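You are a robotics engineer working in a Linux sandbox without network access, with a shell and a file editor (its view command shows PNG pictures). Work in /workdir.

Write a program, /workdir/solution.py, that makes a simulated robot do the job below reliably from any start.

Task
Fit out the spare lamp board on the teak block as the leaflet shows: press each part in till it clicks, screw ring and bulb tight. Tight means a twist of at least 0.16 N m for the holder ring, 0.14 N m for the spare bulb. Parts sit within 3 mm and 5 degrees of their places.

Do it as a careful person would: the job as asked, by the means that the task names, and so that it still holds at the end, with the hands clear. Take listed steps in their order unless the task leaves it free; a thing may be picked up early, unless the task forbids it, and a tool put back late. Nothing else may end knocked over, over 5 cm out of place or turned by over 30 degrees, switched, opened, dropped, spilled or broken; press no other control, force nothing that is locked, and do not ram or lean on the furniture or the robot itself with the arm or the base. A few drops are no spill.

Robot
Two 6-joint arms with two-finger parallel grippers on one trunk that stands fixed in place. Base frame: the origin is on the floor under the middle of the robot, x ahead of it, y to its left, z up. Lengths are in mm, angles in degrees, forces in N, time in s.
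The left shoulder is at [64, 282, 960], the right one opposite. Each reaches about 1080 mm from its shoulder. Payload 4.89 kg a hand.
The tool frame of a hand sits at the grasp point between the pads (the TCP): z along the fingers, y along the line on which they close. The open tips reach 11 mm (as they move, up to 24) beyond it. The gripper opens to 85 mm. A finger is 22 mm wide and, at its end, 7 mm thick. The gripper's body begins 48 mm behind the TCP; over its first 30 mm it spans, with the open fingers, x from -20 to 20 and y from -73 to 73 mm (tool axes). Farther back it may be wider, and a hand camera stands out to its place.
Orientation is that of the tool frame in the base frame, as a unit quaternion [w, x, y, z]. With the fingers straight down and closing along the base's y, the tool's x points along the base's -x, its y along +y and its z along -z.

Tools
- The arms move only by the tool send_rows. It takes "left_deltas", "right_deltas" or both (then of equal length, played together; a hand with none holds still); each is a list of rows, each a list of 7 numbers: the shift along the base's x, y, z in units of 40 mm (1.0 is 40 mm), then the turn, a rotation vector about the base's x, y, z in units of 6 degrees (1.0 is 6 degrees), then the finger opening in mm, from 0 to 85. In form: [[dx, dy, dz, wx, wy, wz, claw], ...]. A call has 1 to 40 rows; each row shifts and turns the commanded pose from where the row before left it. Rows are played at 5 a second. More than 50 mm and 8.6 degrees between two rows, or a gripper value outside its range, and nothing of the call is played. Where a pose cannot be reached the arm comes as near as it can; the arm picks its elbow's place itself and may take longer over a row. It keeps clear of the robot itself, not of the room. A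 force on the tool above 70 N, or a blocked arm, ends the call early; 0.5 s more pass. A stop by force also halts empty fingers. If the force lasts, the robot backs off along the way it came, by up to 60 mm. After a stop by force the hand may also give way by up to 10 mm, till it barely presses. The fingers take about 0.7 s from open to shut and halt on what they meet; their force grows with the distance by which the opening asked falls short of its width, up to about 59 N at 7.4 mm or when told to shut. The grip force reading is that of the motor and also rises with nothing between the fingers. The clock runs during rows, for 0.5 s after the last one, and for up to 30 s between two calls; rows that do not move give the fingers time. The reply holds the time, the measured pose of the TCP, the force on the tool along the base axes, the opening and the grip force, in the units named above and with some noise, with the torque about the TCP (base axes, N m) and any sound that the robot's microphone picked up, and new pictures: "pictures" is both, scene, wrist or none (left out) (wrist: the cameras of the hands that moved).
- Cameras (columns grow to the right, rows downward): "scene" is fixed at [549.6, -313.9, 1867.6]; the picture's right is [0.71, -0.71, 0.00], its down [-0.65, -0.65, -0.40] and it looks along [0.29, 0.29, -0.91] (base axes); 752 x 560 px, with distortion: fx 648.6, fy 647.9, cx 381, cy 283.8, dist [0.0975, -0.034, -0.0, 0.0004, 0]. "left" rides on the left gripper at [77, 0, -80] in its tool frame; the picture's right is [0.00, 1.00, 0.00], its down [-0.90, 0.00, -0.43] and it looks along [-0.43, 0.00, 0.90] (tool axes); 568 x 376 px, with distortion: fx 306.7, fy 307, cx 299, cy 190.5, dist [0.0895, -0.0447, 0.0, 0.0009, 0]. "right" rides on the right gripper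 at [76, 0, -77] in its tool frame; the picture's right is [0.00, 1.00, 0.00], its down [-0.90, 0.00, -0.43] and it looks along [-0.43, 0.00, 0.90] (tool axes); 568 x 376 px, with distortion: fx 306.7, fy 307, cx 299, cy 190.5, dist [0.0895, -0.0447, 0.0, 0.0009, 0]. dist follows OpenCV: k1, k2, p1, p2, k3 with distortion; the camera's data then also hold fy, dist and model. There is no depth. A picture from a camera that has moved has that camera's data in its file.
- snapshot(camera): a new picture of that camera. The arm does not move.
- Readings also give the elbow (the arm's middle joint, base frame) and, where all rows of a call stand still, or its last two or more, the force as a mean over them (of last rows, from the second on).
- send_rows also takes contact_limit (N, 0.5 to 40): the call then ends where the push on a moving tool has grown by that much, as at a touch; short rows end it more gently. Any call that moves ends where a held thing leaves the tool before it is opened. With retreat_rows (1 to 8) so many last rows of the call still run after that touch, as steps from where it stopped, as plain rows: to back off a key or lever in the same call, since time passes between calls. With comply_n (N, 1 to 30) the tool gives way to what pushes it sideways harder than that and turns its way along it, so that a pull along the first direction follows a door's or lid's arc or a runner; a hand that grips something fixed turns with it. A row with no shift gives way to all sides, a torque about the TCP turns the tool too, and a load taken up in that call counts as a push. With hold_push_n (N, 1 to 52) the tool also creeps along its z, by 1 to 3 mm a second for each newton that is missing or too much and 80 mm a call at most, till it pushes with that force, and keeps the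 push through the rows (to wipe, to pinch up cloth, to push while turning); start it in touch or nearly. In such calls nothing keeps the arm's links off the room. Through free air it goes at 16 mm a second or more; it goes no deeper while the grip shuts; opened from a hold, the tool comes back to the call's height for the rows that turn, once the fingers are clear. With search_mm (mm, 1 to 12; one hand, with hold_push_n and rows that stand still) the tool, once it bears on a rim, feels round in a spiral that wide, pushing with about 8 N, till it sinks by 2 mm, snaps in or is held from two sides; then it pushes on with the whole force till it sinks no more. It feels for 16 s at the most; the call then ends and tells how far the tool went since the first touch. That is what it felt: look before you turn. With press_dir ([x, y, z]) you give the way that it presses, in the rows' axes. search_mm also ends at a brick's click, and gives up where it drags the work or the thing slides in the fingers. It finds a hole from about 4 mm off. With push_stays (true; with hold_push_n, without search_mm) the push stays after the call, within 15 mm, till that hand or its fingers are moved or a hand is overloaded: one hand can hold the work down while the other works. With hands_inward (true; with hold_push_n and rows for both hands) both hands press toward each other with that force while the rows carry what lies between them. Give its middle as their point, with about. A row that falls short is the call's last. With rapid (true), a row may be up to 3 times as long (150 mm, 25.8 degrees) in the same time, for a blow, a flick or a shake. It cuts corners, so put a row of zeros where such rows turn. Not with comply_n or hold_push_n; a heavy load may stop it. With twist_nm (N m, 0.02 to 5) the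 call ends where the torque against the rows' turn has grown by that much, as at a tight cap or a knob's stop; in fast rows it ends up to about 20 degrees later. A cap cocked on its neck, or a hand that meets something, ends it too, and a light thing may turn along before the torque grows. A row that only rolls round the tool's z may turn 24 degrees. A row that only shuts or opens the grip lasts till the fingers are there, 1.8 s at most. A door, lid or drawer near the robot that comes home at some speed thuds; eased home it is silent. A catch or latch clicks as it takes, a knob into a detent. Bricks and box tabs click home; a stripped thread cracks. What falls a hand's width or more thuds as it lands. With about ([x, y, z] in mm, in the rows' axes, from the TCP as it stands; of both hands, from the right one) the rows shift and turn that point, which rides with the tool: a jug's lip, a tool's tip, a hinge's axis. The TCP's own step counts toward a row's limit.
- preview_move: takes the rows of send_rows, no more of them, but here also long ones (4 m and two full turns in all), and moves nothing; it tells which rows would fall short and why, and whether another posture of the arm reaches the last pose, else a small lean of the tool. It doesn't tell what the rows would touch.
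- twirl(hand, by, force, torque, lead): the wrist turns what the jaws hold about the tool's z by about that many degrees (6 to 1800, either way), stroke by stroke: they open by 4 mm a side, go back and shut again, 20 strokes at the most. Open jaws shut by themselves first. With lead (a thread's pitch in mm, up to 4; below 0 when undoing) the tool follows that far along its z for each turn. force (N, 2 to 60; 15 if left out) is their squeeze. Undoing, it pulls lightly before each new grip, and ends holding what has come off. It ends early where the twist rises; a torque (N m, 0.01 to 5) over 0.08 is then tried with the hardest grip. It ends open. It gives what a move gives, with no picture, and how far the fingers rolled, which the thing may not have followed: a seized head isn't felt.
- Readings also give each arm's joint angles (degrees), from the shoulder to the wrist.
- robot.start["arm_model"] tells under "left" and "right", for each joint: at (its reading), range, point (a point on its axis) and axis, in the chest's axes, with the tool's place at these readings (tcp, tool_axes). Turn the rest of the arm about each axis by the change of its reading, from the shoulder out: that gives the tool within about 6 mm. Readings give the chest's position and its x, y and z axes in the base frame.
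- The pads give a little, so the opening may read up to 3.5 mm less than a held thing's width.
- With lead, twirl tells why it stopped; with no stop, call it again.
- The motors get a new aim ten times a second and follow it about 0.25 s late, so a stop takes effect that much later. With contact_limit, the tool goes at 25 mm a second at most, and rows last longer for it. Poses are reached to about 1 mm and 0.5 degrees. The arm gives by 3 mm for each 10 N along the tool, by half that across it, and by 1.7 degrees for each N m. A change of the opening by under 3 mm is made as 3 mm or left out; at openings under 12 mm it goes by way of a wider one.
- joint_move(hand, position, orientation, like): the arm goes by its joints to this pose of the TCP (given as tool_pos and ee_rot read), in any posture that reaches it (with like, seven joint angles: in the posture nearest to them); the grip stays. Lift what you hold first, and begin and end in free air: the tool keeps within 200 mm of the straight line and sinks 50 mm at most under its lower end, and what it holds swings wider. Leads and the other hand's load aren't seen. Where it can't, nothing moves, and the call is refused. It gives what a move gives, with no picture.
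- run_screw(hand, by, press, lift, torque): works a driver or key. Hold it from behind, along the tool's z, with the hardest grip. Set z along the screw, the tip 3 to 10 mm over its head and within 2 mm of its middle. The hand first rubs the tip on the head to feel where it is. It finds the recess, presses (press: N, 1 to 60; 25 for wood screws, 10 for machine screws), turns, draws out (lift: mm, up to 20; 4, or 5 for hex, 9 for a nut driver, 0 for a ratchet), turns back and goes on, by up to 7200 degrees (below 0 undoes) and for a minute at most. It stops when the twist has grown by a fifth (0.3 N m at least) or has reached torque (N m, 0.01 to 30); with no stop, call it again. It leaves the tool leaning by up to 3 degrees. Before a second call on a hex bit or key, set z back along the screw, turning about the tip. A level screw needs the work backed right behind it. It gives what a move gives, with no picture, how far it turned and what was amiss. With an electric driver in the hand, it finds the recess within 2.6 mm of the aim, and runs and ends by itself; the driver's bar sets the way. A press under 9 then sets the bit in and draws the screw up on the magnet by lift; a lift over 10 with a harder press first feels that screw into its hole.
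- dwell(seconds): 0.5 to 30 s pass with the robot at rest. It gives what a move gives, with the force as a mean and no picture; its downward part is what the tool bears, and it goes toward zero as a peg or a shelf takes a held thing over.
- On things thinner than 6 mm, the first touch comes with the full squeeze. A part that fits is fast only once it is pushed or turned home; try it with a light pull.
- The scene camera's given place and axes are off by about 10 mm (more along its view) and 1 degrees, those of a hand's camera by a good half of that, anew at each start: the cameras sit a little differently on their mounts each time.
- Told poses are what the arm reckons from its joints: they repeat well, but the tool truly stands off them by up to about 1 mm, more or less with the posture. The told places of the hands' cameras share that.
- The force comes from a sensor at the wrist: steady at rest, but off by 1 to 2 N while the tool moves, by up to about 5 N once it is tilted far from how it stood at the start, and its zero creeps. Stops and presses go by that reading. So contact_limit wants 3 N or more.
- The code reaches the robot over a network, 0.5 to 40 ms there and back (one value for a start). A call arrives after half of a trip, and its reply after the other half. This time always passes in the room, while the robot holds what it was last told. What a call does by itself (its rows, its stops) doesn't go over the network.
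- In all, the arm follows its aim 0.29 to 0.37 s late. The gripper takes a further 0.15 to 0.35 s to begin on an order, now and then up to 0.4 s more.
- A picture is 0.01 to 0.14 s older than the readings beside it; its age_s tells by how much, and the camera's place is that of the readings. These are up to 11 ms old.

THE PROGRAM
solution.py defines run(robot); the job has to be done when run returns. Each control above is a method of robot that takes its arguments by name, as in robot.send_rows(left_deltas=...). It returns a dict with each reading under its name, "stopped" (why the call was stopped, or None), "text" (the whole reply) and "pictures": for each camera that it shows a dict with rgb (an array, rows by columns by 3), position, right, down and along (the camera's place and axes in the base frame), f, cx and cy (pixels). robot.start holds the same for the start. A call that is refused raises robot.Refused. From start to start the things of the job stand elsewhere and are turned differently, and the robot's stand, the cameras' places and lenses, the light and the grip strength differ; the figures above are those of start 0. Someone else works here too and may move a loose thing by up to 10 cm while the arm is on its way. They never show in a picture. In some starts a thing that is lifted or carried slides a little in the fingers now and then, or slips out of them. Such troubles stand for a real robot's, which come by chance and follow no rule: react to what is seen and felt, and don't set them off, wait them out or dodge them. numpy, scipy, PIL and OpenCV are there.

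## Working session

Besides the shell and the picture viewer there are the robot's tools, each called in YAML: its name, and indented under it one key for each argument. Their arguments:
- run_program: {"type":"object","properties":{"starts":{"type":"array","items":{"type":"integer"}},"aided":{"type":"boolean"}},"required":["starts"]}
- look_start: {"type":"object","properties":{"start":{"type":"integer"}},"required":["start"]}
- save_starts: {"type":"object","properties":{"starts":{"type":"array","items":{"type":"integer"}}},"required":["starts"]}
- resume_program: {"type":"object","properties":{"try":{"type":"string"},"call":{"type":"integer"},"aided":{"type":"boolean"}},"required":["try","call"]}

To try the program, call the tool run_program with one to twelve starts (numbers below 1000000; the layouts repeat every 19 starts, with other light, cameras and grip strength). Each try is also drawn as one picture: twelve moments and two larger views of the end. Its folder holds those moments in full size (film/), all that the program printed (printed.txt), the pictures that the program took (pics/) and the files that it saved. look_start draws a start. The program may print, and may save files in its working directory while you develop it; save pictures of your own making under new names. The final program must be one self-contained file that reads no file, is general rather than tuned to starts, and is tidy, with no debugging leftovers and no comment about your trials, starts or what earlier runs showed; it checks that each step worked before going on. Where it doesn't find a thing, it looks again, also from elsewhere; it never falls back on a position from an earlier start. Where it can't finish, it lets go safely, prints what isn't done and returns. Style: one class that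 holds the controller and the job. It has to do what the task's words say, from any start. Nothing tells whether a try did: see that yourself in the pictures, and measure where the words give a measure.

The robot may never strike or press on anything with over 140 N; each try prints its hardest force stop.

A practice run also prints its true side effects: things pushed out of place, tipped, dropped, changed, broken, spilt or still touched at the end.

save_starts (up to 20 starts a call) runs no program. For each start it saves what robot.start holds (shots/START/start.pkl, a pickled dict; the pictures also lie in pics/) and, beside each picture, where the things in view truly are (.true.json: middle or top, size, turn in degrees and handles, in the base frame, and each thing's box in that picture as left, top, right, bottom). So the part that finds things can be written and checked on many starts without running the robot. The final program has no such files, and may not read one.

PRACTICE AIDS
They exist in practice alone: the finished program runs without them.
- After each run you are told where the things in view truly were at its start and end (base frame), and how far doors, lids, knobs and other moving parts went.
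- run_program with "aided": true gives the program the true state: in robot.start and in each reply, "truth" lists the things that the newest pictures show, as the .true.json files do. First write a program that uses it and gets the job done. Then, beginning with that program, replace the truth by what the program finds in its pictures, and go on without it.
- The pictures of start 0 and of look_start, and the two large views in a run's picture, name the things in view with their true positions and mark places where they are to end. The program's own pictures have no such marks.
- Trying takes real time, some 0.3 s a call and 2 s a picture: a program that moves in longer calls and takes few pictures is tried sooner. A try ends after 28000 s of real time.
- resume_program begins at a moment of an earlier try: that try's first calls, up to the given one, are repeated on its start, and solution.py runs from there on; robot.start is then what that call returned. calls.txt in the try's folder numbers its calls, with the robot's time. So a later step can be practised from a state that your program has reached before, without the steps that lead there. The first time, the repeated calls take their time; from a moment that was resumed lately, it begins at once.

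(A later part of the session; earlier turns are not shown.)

View /workdir/v/a.png

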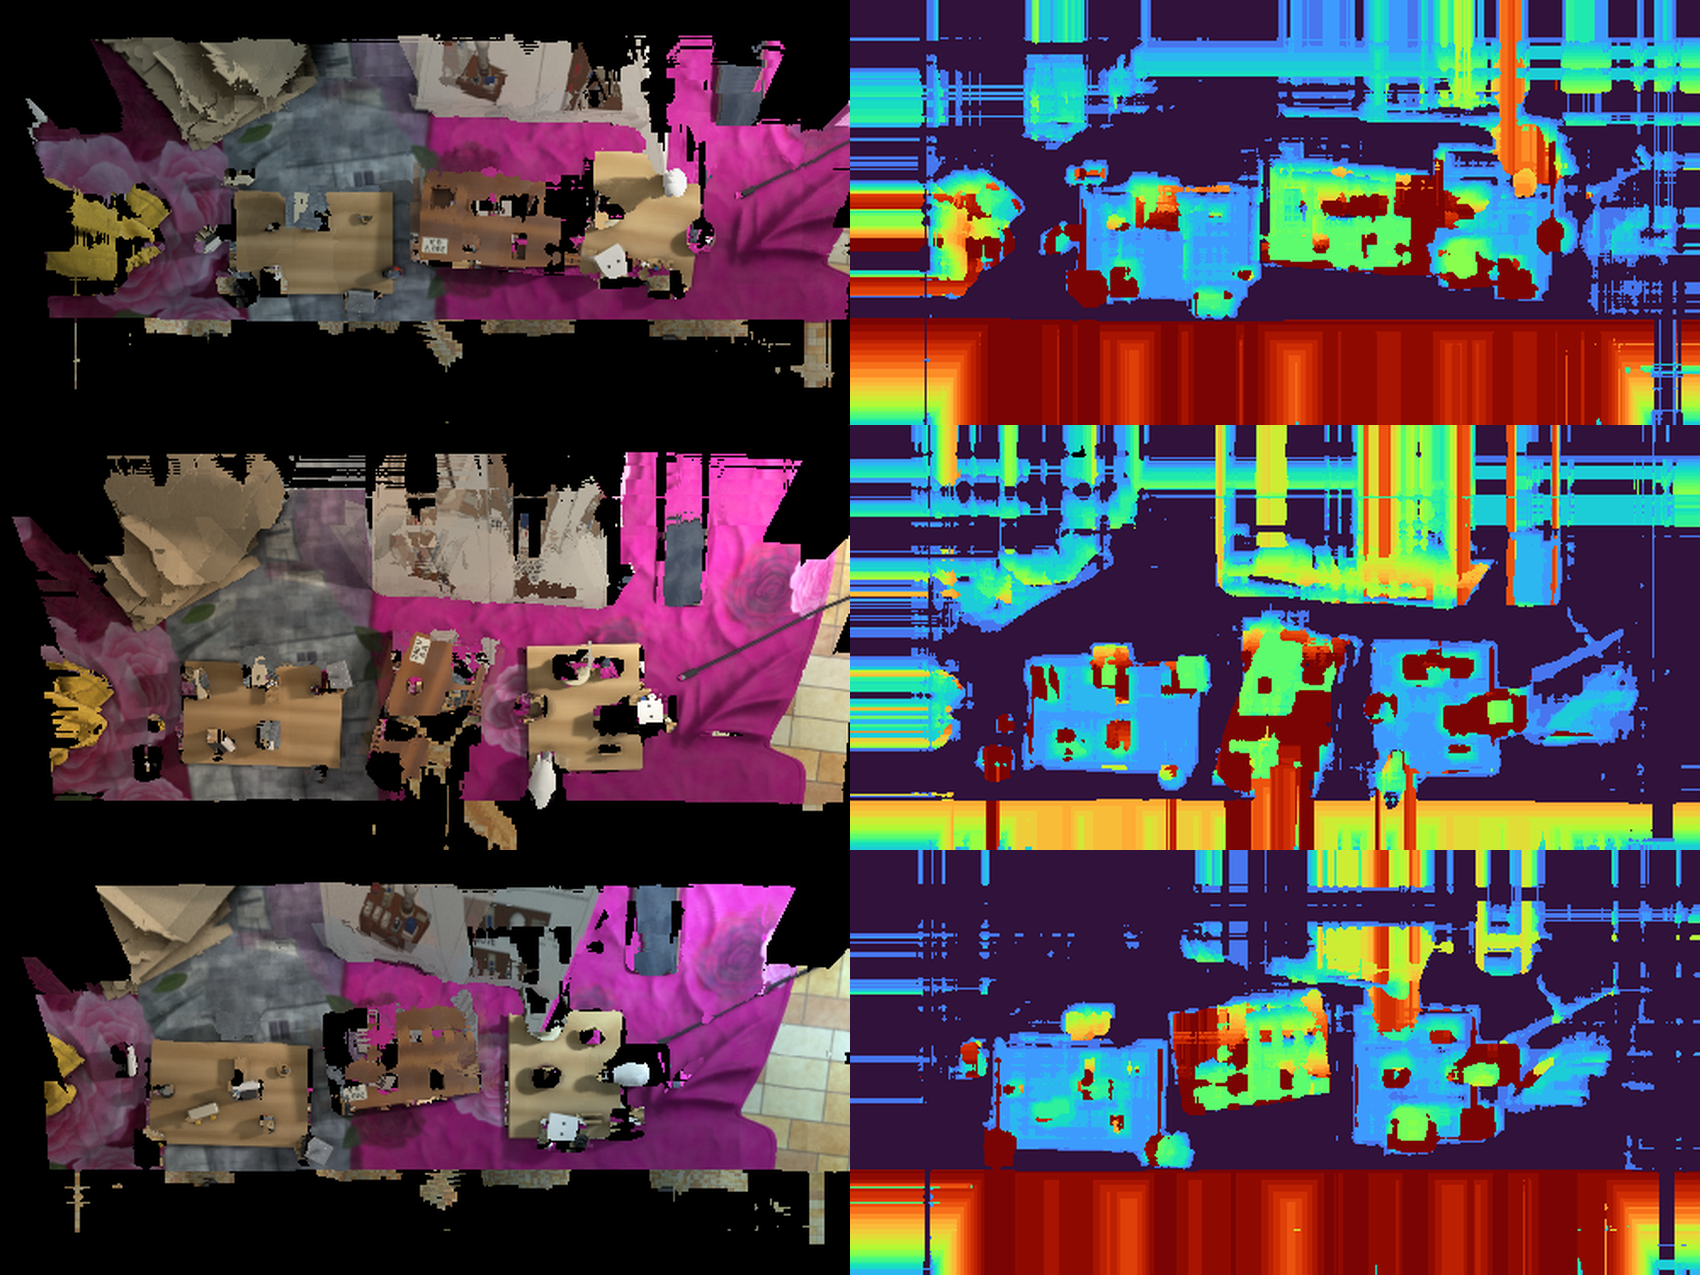

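```bash
cd /workdir; ls -la; wc -l src/*.py *.py
```

```text
total 4440
drwxr-xr-x  8 agent agent    4096 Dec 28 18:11 .
drwxr-xr-x 22 root  root     4096 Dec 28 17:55 ..
-rw-r--r--  1 agent agent    1637 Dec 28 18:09 P.json
-rw-r--r--  1 agent agent    3152 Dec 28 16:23 base.py
-rw-r--r--  1 agent agent    4383 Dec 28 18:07 cal.pkl
-rw-r--r--  1 agent agent    1266 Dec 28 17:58 cal003.pkl
-rw-r--r--  1 agent agent 4387728 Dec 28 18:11 col.npy
-rw-r--r--  1 agent agent     844 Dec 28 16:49 crops.py
-rw-r--r--  1 agent agent   47099 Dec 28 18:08 init.pkl
-rw-r--r--  1 agent agent    2102 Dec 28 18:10 lib.py
-rw-r--r--  1 agent agent    3824 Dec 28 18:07 models.py
-rw-r--r--  1 agent agent     564 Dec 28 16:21 mont.py
drwxr-xr-x  2 agent agent    4096 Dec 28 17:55 pics
drwxr-xr-x 15 agent agent    4096 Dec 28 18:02 runs
drwxr-xr-x 21 agent agent    4096 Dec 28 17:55 shots
-rw-r--r--  1 agent agent    4457 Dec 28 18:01 solution.py
drwxr-xr-x  2 agent agent    4096 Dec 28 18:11 src
drwxr-xr-x  3 agent agent    4096 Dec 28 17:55 start0
-rw-r--r--  1 agent agent     423 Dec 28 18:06 t_cal.py
-rw-r--r--  1 agent agent    1013 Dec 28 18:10 t_col.py
-rw-r--r--  1 agent agent    3318 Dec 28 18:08 t_dims.py
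-rw-r--r--  1 agent agent     881 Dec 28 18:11 t_h.py
-rw-r--r--  1 agent agent    1584 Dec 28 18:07 t_init.py
-rw-r--r--  1 agent agent     466 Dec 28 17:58 t_ortho.py
drwxr-xr-x  2 agent agent    4096 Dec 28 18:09 v
  102 src/a_geom.py
  146 src/b_cam.py
  182 src/c_shapes.py
   37 src/d_parts.py
   79 src/e_fit.py
   53 src/f_height.py
   59 base.py
   13 crops.py
   33 lib.py
   41 models.py
   11 mont.py
   82 solution.py
   10 t_cal.py
   17 t_col.py
   55 t_dims.py
   13 t_h.py
   26 t_init.py
    5 t_ortho.py
  964 total
```

```bash
cd /workdir; cat src/a_geom.py src/b_cam.py
```

```text
"""Fits out the lamp board: presses eleven parts home and screws on ring and bulb.

Lengths are in mm, angles in degrees, poses are 4 x 4 matrices in the base frame.
"""
from functools import lru_cache
from itertools import combinations, product
from types import SimpleNamespace as Record

import cv2
import numpy as np
from scipy import ndimage
from scipy.optimize import least_squares
from scipy.spatial.transform import Rotation

X, Y, Z = np.eye(3)
HANDS = ("left", "right")
SIDE = {"left": 1, "right": -1}


# ---------------------------------------------------------------- geometry

def norm(v):
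    return np.sqrt(np.einsum("...i,...i->...", v, v))


def unit(v):
    v = np.asarray(v, float)
    return v / np.maximum(norm(v), 1e-9)[..., None]


def dot(a, b):
    return np.einsum("...i,...i->...", a, b)


def wrap(angle):
    return (angle + 180) % 360 - 180


def turn(vector):
    """Rotation matrices of rotation vectors in degrees."""
    return Rotation.from_rotvec(np.array(vector, float), degrees=True).as_matrix()


def turn_vector(rotation):
    return Rotation.from_matrix(rotation).as_rotvec(degrees=True)


def angle_between(a, b):
    return np.degrees(np.arccos(np.clip(dot(unit(a), unit(b)), -1, 1)))


def swing(a, b):
    """The rotation vector of the shortest turn from direction a to direction b."""
    axis = np.cross(a, b)
    if norm(axis) < 1e-9:
        axis = np.cross(a, X if abs(a[0]) < 0.9 else Y)
    return unit(axis) * angle_between(a, b)


def pose(position=(0, 0, 0), rotation=np.eye(3)):
    position = np.asarray(position, float)
    out = np.zeros(np.broadcast_shapes(position.shape[:-1], rotation.shape[:-2]) + (4, 4))
    out[..., :3, :3], out[..., :3, 3], out[..., 3, 3] = rotation, position, 1
    return out


def inverse(frame):
    back = np.swapaxes(frame[..., :3, :3], -1, -2)
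    return pose(-(back @ frame[..., :3, 3:])[..., 0], back)


def carry(frame, points):
    """Points given in a frame (or in each of many frames), in its parent's axes."""
    points = np.asarray(points)
    if points.ndim == 1:
        return frame[..., :3, :3] @ points + frame[..., :3, 3]
    return points @ np.swapaxes(frame[..., :3, :3], -1, -2) + frame[..., None, :3, 3]


def shifted(frame, offset):
    return pose(frame[..., :3, 3] + offset, frame[..., :3, :3])


def small_move(six):
    return pose(six[:3], turn(six[3:]))


def circle(count):
    angles = np.arange(count) * 2 * np.pi / count
    return np.stack([np.cos(angles), np.sin(angles), 0 * angles], -1)


def sphere(count):
    """Evenly spread directions."""
    height = 1 - (2 * np.arange(count) + 1) / count
    angles = np.arange(count) * np.pi * (3 - 5 ** 0.5)
    radius = np.sqrt(1 - height ** 2)
    return np.stack([radius * np.cos(angles), radius * np.sin(angles), height], -1)


def lattice(*axes):
    return np.stack(np.meshgrid(*axes, indexing="ij"), -1).astype(float)


# ---------------------------------------------------------------- pictures

def tip_reach(gap):
    """How far the fingertips stand out beyond the TCP at an opening."""
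    return np.sqrt(57.2 ** 2 - (np.asarray(gap) / 2 - 4.5) ** 2) - 32.5


def project(view, points):
    """Pixels of points given in the camera's axes."""
    depth = np.maximum(points[..., 2], 5)
    x, y = points[..., 0] / depth, points[..., 1] / depth
    k1, k2, p1, p2 = view.lens
    square = np.minimum(x * x + y * y, 1.6)
    gain = 1 + square * (k1 + k2 * square) + 2 * (p1 * y + p2 * x)
    return np.stack([view.fx * (x * gain + p2 * square) + view.cx,
                     view.fy * (y * gain + p1 * square) + view.cy], -1)


def pixels_of(view, points):
    return project(view, carry(inverse(view.pose), points))


def rays(view, pixels):
    """Directions, in the camera's axes, in which pixels look."""
    matrix = np.array([[view.fx, 0, view.cx], [0, view.fy, view.cy], [0, 0, 1]])
    flat = cv2.undistortPoints(np.reshape(pixels, (-1, 1, 2)).astype(float), matrix, np.array(view.lens))
    return np.c_[flat[:, 0], np.ones(len(flat))]


def sample(image, pixels, method=cv2.INTER_LINEAR):
    """Values of an image at a list or a table of pixels; zero outside."""
    table = np.asarray(pixels, np.float32)
    if table.ndim == 2:
        return sample(image, table[None], method)[0]
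    return cv2.remap(image, table, None, method, borderMode=cv2.BORDER_CONSTANT)


def make_view(picture, hand, gap, mount):
    """A hand camera's picture with its lens, its pose and a mask that leaves out the fingers."""
    told = pose(picture["position"], Rotation.from_matrix(
        np.array([picture["right"], picture["down"], picture["along"]]).T).as_matrix())
    view = Record(rgb=np.asarray(picture["rgb"], np.uint8), hand=hand, told=told, pose=told @ mount,
                  fx=picture["f"], fy=picture.get("fy", picture["f"]), cx=picture["cx"], cy=picture["cy"],
                  lens=[float(k) for k in picture.get("dist", np.zeros(4))[:4]])
    view.free = np.zeros(view.rgb.shape[:2], np.uint8)
    view.free[3:-3, 3:-3] = 1
    tip, inner = tip_reach(gap), gap / 2
    for side in (1, -1):
        for box in (((-13, 13), (inner - 2, inner + 10), (tip - 40, tip + 2)),
                    ((-13, 13), (inner, inner + 18), (tip - 45, tip - 14)),
                    ((-20, 20), (inner - 2, inner + 30), (tip - 70, tip - 36)),
                    ((-20, 20), (inner, 80), (-70, -34))):
            corners = lattice(*box).reshape(-1, 3) * [1, side, 1]
            outline = project(view, carry(inverse(CAMERA @ mount), corners))
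            cv2.fillConvexPoly(view.free, cv2.convexHull(outline.astype(np.int32)), 0)
    return view


BOARD_THICKNESS, BLOCK_HEIGHT = 8, 36
CAMERA = pose((77, 0, -80), turn(-25.5 * Y) @ turn(90 * Z))


def texture(image, valid, scale):
    """Local contrast of an image, free of its brightness."""
    def smooth(values, sigma):
        return cv2.GaussianBlur(values * valid, (0, 0), sigma) / (cv2.GaussianBlur(valid, (0, 0), sigma) + 1e-3)
    level = np.log(image.astype(np.float32).mean(-1) + 12)
    detail = smooth(level, 1.0) - smooth(level, scale)
    return detail / np.sqrt(smooth(detail ** 2, 2 * scale) + 1e-4) * valid


def table_matches(views, table, search):
    """Spots of the table's pattern that two views share: (view, view, ray, ray)."""
    step, half = 1.25, 14
    grid = lattice(np.arange(400, 1150, step), np.arange(-750, 750, step), [table])[:, :, 0]
    flats = []
    for view in views:
        pixels = pixels_of(view, grid)
        valid = sample(view.free, pixels, cv2.INTER_NEAREST)
        inner = cv2.erode(valid, np.ones((2 * half + 1,) * 2, np.uint8))
        flats.append((texture(sample(view.rgb, pixels), valid.astype(np.float32), 5), inner))
    rim = half + search
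    spots = lattice(np.arange(rim, grid.shape[0] - rim, 20), np.arange(rim, grid.shape[1] - rim, 20))
    spots = spots.reshape(-1, 2).astype(int)
    matches = []
    for a, b in combinations(range(len(views)), 2):
        pairs = []
        for i, j in spots[(flats[a][1] & flats[b][1])[tuple(spots.T)] > 0]:
            likeness = cv2.matchTemplate(flats[b][0][i - rim:i + rim + 1, j - rim:j + rim + 1],
                                         flats[a][0][i - half:i + half + 1, j - half:j + half + 1],
                                         cv2.TM_CCOEFF_NORMED)
            _, best, _, (v, u) = cv2.minMaxLoc(likeness)
            if best < 0.7 or min(u, v) < 1 or max(u, v) >= 2 * search:
                continue
            peak = likeness[u - 1:u + 2, v - 1:v + 2]
            mixed = (peak[0, 2] + peak[2, 0] - peak[0, 0] - peak[2, 2]) / 4
            curve = np.array([[2 * best - peak[0, 1] - peak[2, 1], mixed],
                              [mixed, 2 * best - peak[1, 0] - peak[1, 2]]])
            if np.linalg.eigvalsh(curve)[0] > 0.04:
                fine = np.linalg.solve(curve, [peak[2, 1] - peak[0, 1], peak[1, 2] - peak[1, 0]]) / 2
                pairs.append((grid[i, j], grid[i, j] + step * np.r_[fine + (u, v) - search, 0]))
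        if pairs:
            ends = [rays(views[k], pixels_of(views[k], p)) for k, p in zip((a, b), np.swapaxes(pairs, 0, 1))]
            matches += [(a, b, *two) for two in zip(*ends)]
    return [np.array(column) for column in zip(*matches)]


def calibrate(views, table):
    """How one hand's camera sits on its mount, and the table's height, from overlapping views."""
    told = np.array([view.told for view in views])
    levels = np.array([0, BOARD_THICKNESS, BLOCK_HEIGHT])

    def misfit(guess, first, second, ray_a, ray_b):
        frames = told @ small_move(guess[:6])
        spots = []
        for index, ray in ((first, ray_a), (second, ray_b)):
            eye, way = frames[index, :3, 3], dot(frames[index, :3, :3], ray[:, None])
            reach = (guess[6] + levels[:, None] - eye[:, 2]) / way[:, 2]
            spots.append(eye[:, :2] + way[:, :2] * reach[..., None])
        apart = spots[0] - spots[1]
        return apart[norm(apart).argmin(0), np.arange(len(first))]

    def solve(guess, matches, scale):
        def residuals(trial):
            apart = misfit(trial, *matches) / scale
            square = dot(apart, apart)[:, None] + 1e-9
            return np.r_[(apart * np.sqrt(np.log1p(square) / square)).ravel(), trial[:3] / 10, trial[3:6],
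                         (trial[6] - table) / 10]
        return least_squares(residuals, guess, x_scale=[1, 1, 1, 0.2, 0.2, 0.2, 1], ftol=1e-4)

    guess = np.r_[np.zeros(6), table]
    for search, scales in ((20, (6, 2, 0.7)), (6, (0.7, 0.4))):
        matches = table_matches(views, guess[6], search)
        fits = []
        for lift in (0, -BOARD_THICKNESS, BOARD_THICKNESS):
            trial = guess + lift * np.eye(7)[6]
            for scale in scales:
                fit = solve(trial, matches, scale)
                trial = fit.x
            fits.append(fit)
        guess = min(fits, key=lambda fit: fit.cost).x
        for view in views:
            view.pose = view.told @ small_move(guess[:6])
    return small_move(guess[:6]), guess[6], norm(misfit(guess, *matches))
```

```bash
cd /workdir; cat src/c_shapes.py src/d_parts.py src/e_fit.py
```

```text
# ---------------------------------------------------------------- shapes

PAINTS = ("white", "cream", "grey", "dark", "red", "blue", "brown", "teak", "pine", "brass", "any")
SPACING = 2.0


def spread(start, end, spacing=SPACING):
    count = max(1, int(norm(np.subtract(end, start)) / spacing + 0.43))
    return start + np.subtract(end, start) * ((np.arange(count) + 0.5) / count)[:, None]


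def table_of(*columns):
    """Rows made of columns, each given once or for every row."""
    columns = [np.atleast_2d(np.asarray(column, float)) for column in columns]
    count = max(len(column) for column in columns)
    return np.hstack([np.broadcast_to(column, (count, column.shape[1])) for column in columns])


def box(paint, width, length, bottom, top, bevel=0.0, at=(0, 0), slope=0):
    """A box with rounded edges.

    A solid has a signed distance, edge rows (point, tangent, the two faces' normals, radius,
    how well the edge shows from the front, paint) and skin rows (point, normal, paint).
    """
    frame = pose((*at, (bottom + top) / 2), turn(slope * X))
    back, axes = inverse(frame), frame[:3, :3].T
    core = np.array([width, length, top - bottom]) / 2 - bevel
    edges, skin = [], []
    for i, j, k in ((0, 1, 2), (1, 2, 0), (2, 0, 1)):
        along = axes[i] * core[i]
        for a, b in product((1, -1), repeat=2):
            middle = frame[:3, 3] + a * axes[j] * core[j] + b * axes[k] * core[k]
            edges.append(table_of(spread(middle - along, middle + along), axes[i], a * axes[j], b * axes[k],
                                  bevel, 0.5 / (1 + bevel ** 2), PAINTS.index(paint)))
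        first, second = (spread(-axes[n] * core[n], axes[n] * core[n], 3) for n in (j, k))
        face = frame[:3, 3] + (first[:, None] + second).reshape(-1, 3)
        for a in (1, -1):
            skin.append(table_of(face + a * axes[i] * (core[i] + bevel), a * axes[i], PAINTS.index(paint)))

    def distance(points):
        beyond = np.abs(carry(back, points)) - core
        deepest = np.maximum(np.maximum(beyond[..., 0], beyond[..., 1]), beyond[..., 2])
        return norm(np.maximum(beyond, 0)) + np.minimum(deepest, 0) - bevel
    return Record(distance=distance, edges=np.vstack(edges), skin=np.vstack(skin))


def lathe(paint, profile, at=(0, 0)):
    """A solid turned from a convex profile of (radius, height) corners, outward first."""
    profile, origin = np.array(profile, float), np.array([*at, 0.0])
    ahead = np.roll(profile, -1, 0)
    normals = unit((ahead - profile)[:, ::-1] * [1, -1])
    count = int(np.clip(2 * np.pi * profile[:, 0].max() / SPACING, 10, 64))
    out = circle(count)
    half_step = turn(180 / count * Z)
    edges, skin = [], []

    def swept(flat, spokes=out):
        return flat[0] * spokes + flat[1] * Z
    for corner, end, normal, before in zip(profile, ahead, normals, np.roll(normals, 1, 0)):
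        if corner[0] > 0:
            edges.append(table_of(origin + swept(corner), np.cross(Z, out), swept(normal), swept(before),
                                  0, 0.5 * (normal @ before < 0.5), PAINTS.index(paint)))
        if normal[0] > 0.01:
            edges += [table_of(origin + swept(point), swept(unit(end - corner)), swept(normal, out @ half_step),
                               swept(normal, out @ half_step.T), 0, 0, PAINTS.index(paint))
                      for point in spread(corner, end)]
        if max(corner[0], end[0]) > 0:
            for point in spread(corner, end, 3):
                spokes = circle(int(2 * point[0]) + 1)
                skin.append(table_of(origin + swept(point, spokes), swept(normal, spokes), PAINTS.index(paint)))
    faces = [(normal, normal @ corner) for normal, corner, end in zip(normals, profile, ahead)
             if max(corner[0], end[0]) > 0]

    def distance(points):
        radius = np.hypot(points[..., 0] - at[0], points[..., 1] - at[1])
        return np.max([normal[0] * radius + normal[1] * points[..., 2] - level for normal, level in faces], 0)
    return Record(distance=distance, edges=np.vstack(edges), skin=np.vstack(skin))


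def rod(paint, radius, bottom, top, bevel=0.0, bore=0.0, at=(0, 0)):
    """A cylinder or a tube."""
    arc = np.radians([0, 30, 60, 90] if bevel else [0])
    lower = [(radius - bevel + bevel * np.sin(a), bottom + bevel - bevel * np.cos(a)) for a in arc]
    upper = [(r, top + bottom - z) for r, z in lower[::-1]]
    return lathe(paint, [(bore, bottom), *lower, *upper, (bore, top)], at)


def dome(paint, radius, bottom, top):
    arc = np.radians(np.arange(0, 90, 12))
    return lathe(paint, [(0, bottom), *zip(radius * np.cos(arc), bottom + (top - bottom) * np.sin(arc)), (0, top)])


def mark(paint, height, at, *size):
    """A round (radius) or oblong (width, length) patch or opening on a face that looks up."""
    middle = np.array([*at, height], float)
    if len(size) == 1:
        out = circle(max(6, int(np.pi * size[0])))
        rims = [(middle + size[0] * out, np.cross(Z, out))]
    else:
        corners = middle + np.array([[1, 1, 0], [-1, 1, 0], [-1, -1, 0], [1, -1, 0]]) * [*size, 0] / 2
        rims = [(spread(a, b), unit(b - a)) for a, b in zip(corners, np.roll(corners, -1, 0))]

    def covers(points, margin):
        offset = np.abs(points - middle)
        inside = norm(offset) < size[0] + margin if len(size) == 1 else \
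            (offset[:, :2] < np.divide(size, 2) + margin).all(1)
        return inside & (offset[:, 2] < 0.1)
    return Record(covers=covers, paint=PAINTS.index(paint), edges=np.vstack(
        [table_of(points, tangent, Z, Z, 0, 1, PAINTS.index(paint)) for points, tangent in rims]))


def distance_to(shape, points):
    """Signed distance of points, given in a shape's own axes, from its surface."""
    points = points + shape.middle
    return np.min([solid.distance(points) for solid in shape.solids], 0)


def make_shape(solids, marks=()):
    """A thing made of solids; its axes sit in the middle of its height."""
    skin = np.vstack([solid.skin for solid in solids])
    middle = Z * skin[:, 2].max() / 2
    edges = np.vstack([piece.edges for piece in (*solids, *marks)])
    for patch in marks:
        skin[patch.covers(skin[:, :3], 1), 6] = PAINTS.index("any")
        skin[patch.covers(skin[:, :3], -1), 6] = patch.paint
    edges[:, :3] -= middle
    skin[:, :3] -= middle
    shape = Record(solids=solids, middle=middle, edges=edges, height=2 * middle[2])
    shape.skin = skin[distance_to(shape, skin[:, :3] + 0.3 * skin[:, 3:6]) > 0]
    shape.points = np.vstack([shape.skin[:, :3], edges[edges[:, 13] > 0, :3]])
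    shape.hull = shape.points[np.unique((shape.points @ sphere(300).T).argmax(0))]
    shape.radius = norm(shape.hull).max()
    return shape


def hidden(shape, points, eye):
    """Which points a shape hides from an eye, all in the shape's own axes."""
    ways = unit(eye - points)
    nearest = -dot(points, ways)
    chord = np.sqrt(np.maximum(shape.radius ** 2 - dot(points, points) + nearest ** 2, 0))
    near, far = np.maximum(nearest - chord, 0.7), np.minimum(nearest + chord, norm(eye - points))
    out = np.zeros(len(points), bool)
    check = np.flatnonzero(far > near)
    if len(check):
        steps = near[check, None] + (far - near)[check, None] * np.linspace(0, 1, 18) ** 1.6
        out[check] = distance_to(shape, points[check, None] + ways[check, None] * steps[..., None]).min(1) < -0.15
    return out


def outline(shape, eye):
    """The edge points that show from an eye, with their outward normals across the line of sight."""
    edges = shape.edges
    sight = unit(eye - edges[:, :3])
    one, other = dot(edges[:, 6:9], sight), dot(edges[:, 9:12], sight)
    border = one * other < 0
    index = np.flatnonzero(border | ((np.minimum(one, other) > 0.12) & (edges[:, 13] > 0)))
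    edges, sight, border = edges[index], sight[index], border[index]
    across = np.cross(edges[:, 3:6], sight)
    between = unit(edges[:, 6:9] + edges[:, 9:12])
    normals = unit(across) * np.where(border & (dot(across, between) < 0), -1, 1)[:, None]
    bulge = np.where(border[:, None], normals, between)
    points = edges[:, :3] + edges[:, 12:13] * bulge
    weights = norm(across) * np.where(border, 1, edges[:, 13])
    keep = (norm(across) > 0.25) & ~hidden(shape, points, eye)
    return Record(index=index[keep], points=points[keep], normals=normals[keep], bulge=bulge[keep],
                  weights=weights[keep], border=border[keep], paints=edges[keep, 14].astype(int))


def facing_skin(shape, eye, count):
    """About so many skin rows that show from an eye, spread evenly over the picture."""
    skin = shape.skin
    facing = dot(skin[:, 3:6], unit(eye - skin[:, :3]))
    skin = skin[evenly(np.where(facing > 0.15, facing, 0) * (skin[:, 6] != PAINTS.index("any")), count)]
    return skin[~hidden(shape, skin[:, :3], eye)]


def evenly(weights, count):
    """Indices of so many rows, each taken about in step with its weight."""
    total = np.cumsum(weights)
    return np.searchsorted(total, (np.arange(count) + 0.5) / count * total[-1])


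# ---------------------------------------------------------------- the things of the job

BLOCK = make_shape(
    [box("teak", 256, 150, 0, BLOCK_HEIGHT, 0.3)],
    [mark("any", BLOCK_HEIGHT, *opening) for opening in (
        ((-103, -39), 19.2, 37.2), ((-63, -39), 19.2, 37.2), ((-23, -39), 19.2, 37.2), ((27, -39), 33.2, 37.2),
        ((90, -39), 43.2, 43.2), ((-103, 38), 7.55), ((-50, 38), 23.2, 45.2), ((35, 38), 15.55))]
    + [mark("white", BLOCK_HEIGHT, (98, 46), 44.4, 26.4)])
SHAPES = {
    "block": BLOCK,
    "switch board": make_shape(
        [box("pine", 280, 180, 0, BOARD_THICKNESS), rod("pine", 11, 8, 15, bore=8, at=(95, 45))]
        + [box("pine", 4, 44, 8, 20, at=(x, 45)) for x in (14.5, 25.5)]),
    "lamp board": make_shape(
        [box("pine", 200, 220, 0, BOARD_THICKNESS), rod("pine", 19, 8, 26, bore=14.5, at=(50, 70))]
        + [box("pine", 36, 4, 8, 26, at=(46, y)) for y in (-68.5, -81.5)]),
    "switch": make_shape([box("dark", 18, 36, 0, 16, 1), box("white", 24, 50, 16, 27, 2),
                          box("white", 14, 28, 25.4, 30.4, 0.7, slope=7.4)]),
    "socket": make_shape([box("dark", 42, 42, 0, 16, 1), box("white", 48, 56, 16, 34, 0.3)],
                         [mark("any", 34, (x, 0), 2.7) for x in (-9.5, 9.5)]),
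    "regulator": make_shape([box("dark", 32, 36, 0, 16, 1), box("grey", 38, 50, 16, 27.7, 2.2), rod("any", 3, 27.7, 37)],
                            [mark("white", 27.7, spot[:2], 1) for spot in 16 * circle(8)]),
    "holder": make_shape([rod("dark", 15, 0, 12, 1), rod("cream", 28, 12, 20, 2), rod("cream", 18, 20, 44, bore=13.9)]),
    "fuse base": make_shape([box("dark", 22, 44, 0, 16, 1), box("cream", 28, 58, 16, 31, 0.3)],
                            [mark("any", 31, (0, y), 3.4, 9.6) for y in (-14, 14)]),
    "lens": make_shape([rod("dark", 6.9, 0, 14), rod("dark", 10.9, 14, 22.7), dome("red", 9.1, 22.7, 32)]),
    "carrier": make_shape([box("cream", 22, 52, 10, 29, 3)] + [box("brass", 1.6, 8, 0, 10, at=(0, y)) for y in (-14, 14)],
                          [mark("blue", 29, (0, 0), 14, 24)]),
    "cap": make_shape([rod("dark", 12.3, 0, 18, 1.2)], [mark("grey", 18, (0, 0), 8.1)]),
    "ring": make_shape([rod("brown", 23.1, 0, 18, bore=18.4)]),
    "adaptor": make_shape([box("blue", 38, 28, 17, 45, 0.3)] + [rod("brass", 2.2, 0, 17, at=(x, 0)) for x in (-9.5, 9.5)],
                          [mark("any", 45, (x, 0), 2.7) for x in (-9.5, 9.5)]),
    "bulb": make_shape([rod("any", 13, 0, 23, 3),
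                        lathe("white", [(0, 23), (13.2, 23), (25.8, 58), (27.2, 72), (0, 72)]), dome("white", 27.2, 72, 100)]),
}


# ---------------------------------------------------------------- fitting shapes to pictures

def contrast(view):
    """Colour gradients of a view (rows, columns, 2 x 3), relative to the local brightness."""
    if not hasattr(view, "slopes"):
        image = cv2.GaussianBlur(view.rgb.astype(np.float32), (0, 0), 0.7)
        level = cv2.GaussianBlur(image.mean(-1), (0, 0), 3)[..., None] + 40
        view.slopes = [cv2.Sobel(image, cv2.CV_32F, *order) / (8 * level) for order in ((1, 0), (0, 1))]
    return view.slopes


def sighted(shape, place, view, screens):
    """A shape's outline at a place, without what the fingers or other things hide."""
    eye = view.pose[:3, 3]
    line = outline(shape, carry(inverse(place), eye))
    world = carry(place, line.points)
    keep = sample(view.free, pixels_of(view, world), cv2.INTER_NEAREST) > 0 if len(world) else np.zeros(0, bool)
    for other, where in screens:
        back = inverse(where)
        keep &= ~hidden(other, carry(back, world), carry(back, eye))
    return Record(**{name: values[keep] for name, values in vars(line).items()})


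def edge_search(view, place, line, reach):
    """Looks across each outline point for the picture's edge.

    Returns the edges' offsets in mm along the normals, and their strengths from 0 to 1.
    """
    seen = inverse(view.pose) @ place
    pixels = project(view, carry(seen, line.points))
    across = project(view, carry(seen, line.points + line.normals)) - pixels
    scale, across = norm(across), unit(across)
    offsets = np.arange(-np.ceil(2.2 * reach) - 1, np.ceil(2.2 * reach) + 1.1, 1 if reach > 1.5 else 0.5)
    spots = pixels[:, None] + offsets[:, None] * across[:, None]
    slope_x, slope_y = (sample(slope, spots, cv2.INTER_CUBIC if reach <= 1.5 else cv2.INTER_LINEAR)
                        for slope in contrast(view))
    cos, sin = across[:, :1, None], across[:, 1:, None]
    steep, aslant = norm(slope_x * cos + slope_y * sin), norm(slope_y * cos - slope_x * sin)
    left, here, right = steep[:, :-2], steep[:, 1:-1], steep[:, 2:]
    strength = np.maximum(here - 1.5 * aslant[:, 1:-1] - 0.008, 0) / (here + 0.05) * (here > left) * (here >= right)
    fine = (right - left) / np.maximum(2 * (2 * here - left - right), 1e-9)
    found = offsets[1:-1] + np.clip(fine, -1, 1) * (offsets[1] - offsets[0])
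    merit = strength * np.exp(-0.5 * (found / reach) ** 2)
    rows, best = np.arange(len(pixels)), merit.argmax(1)
    return found[rows, best] / scale, merit[rows, best], scale


def refine(shape, place, views, reaches, screens=(), hold=np.zeros((6, 6))):
    """Moves a shape till its outline lies on the pictures' edges.

    hold is the weight of the given place, for shifts (mm) and turns (radians) in the base axes.
    Returns the place and the share of the outline that was found, weighted by strength.
    """
    start, found = place, 0.0
    for step, reach in enumerate(reaches):
        if step % 3 == 0:
            lines = [(view, sighted(shape, place, view, screens)) for view in views]
            lines = [(view, line) for view, line in lines if len(line.points) > 8]
        if not lines:
            break
        rows = []
        for view, line in lines:
            offsets, merit, scale = edge_search(view, place, line, reach)
            arms, normals = line.points @ place[:3, :3].T, line.normals @ place[:3, :3].T
            rows.append(np.c_[normals, np.cross(arms, normals), offsets, merit, scale, line.weights])
        rows = np.vstack(rows)
        slopes, (offsets, merit, scale, weights) = rows[:, :6], rows[:, 6:].T
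        found = merit @ weights / weights.sum()
        gone = np.r_[place[:3, 3] - start[:3, 3], np.radians(turn_vector(place[:3, :3] @ start[:3, :3].T))]
        damping = np.diag([1, 1, 1, *[shape.radius ** 2 / 2] * 3]) * 0.002 * (weights @ scale ** 2)
        move = np.zeros(6)
        for _ in range(3):
            trust = weights * merit * scale ** 2 / (1 + ((offsets - slopes @ move) * scale / (0.6 * reach)) ** 2)
            move = np.linalg.solve(slopes.T @ (slopes * trust[:, None]) + damping * min(reach, 2) ** 2 / 8 + hold,
                                   slopes.T @ (trust * offsets) - hold @ gone)
        place = pose(place[:3, 3] + move[:3], turn(np.degrees(move[3:])) @ place[:3, :3])
    return place, found
```

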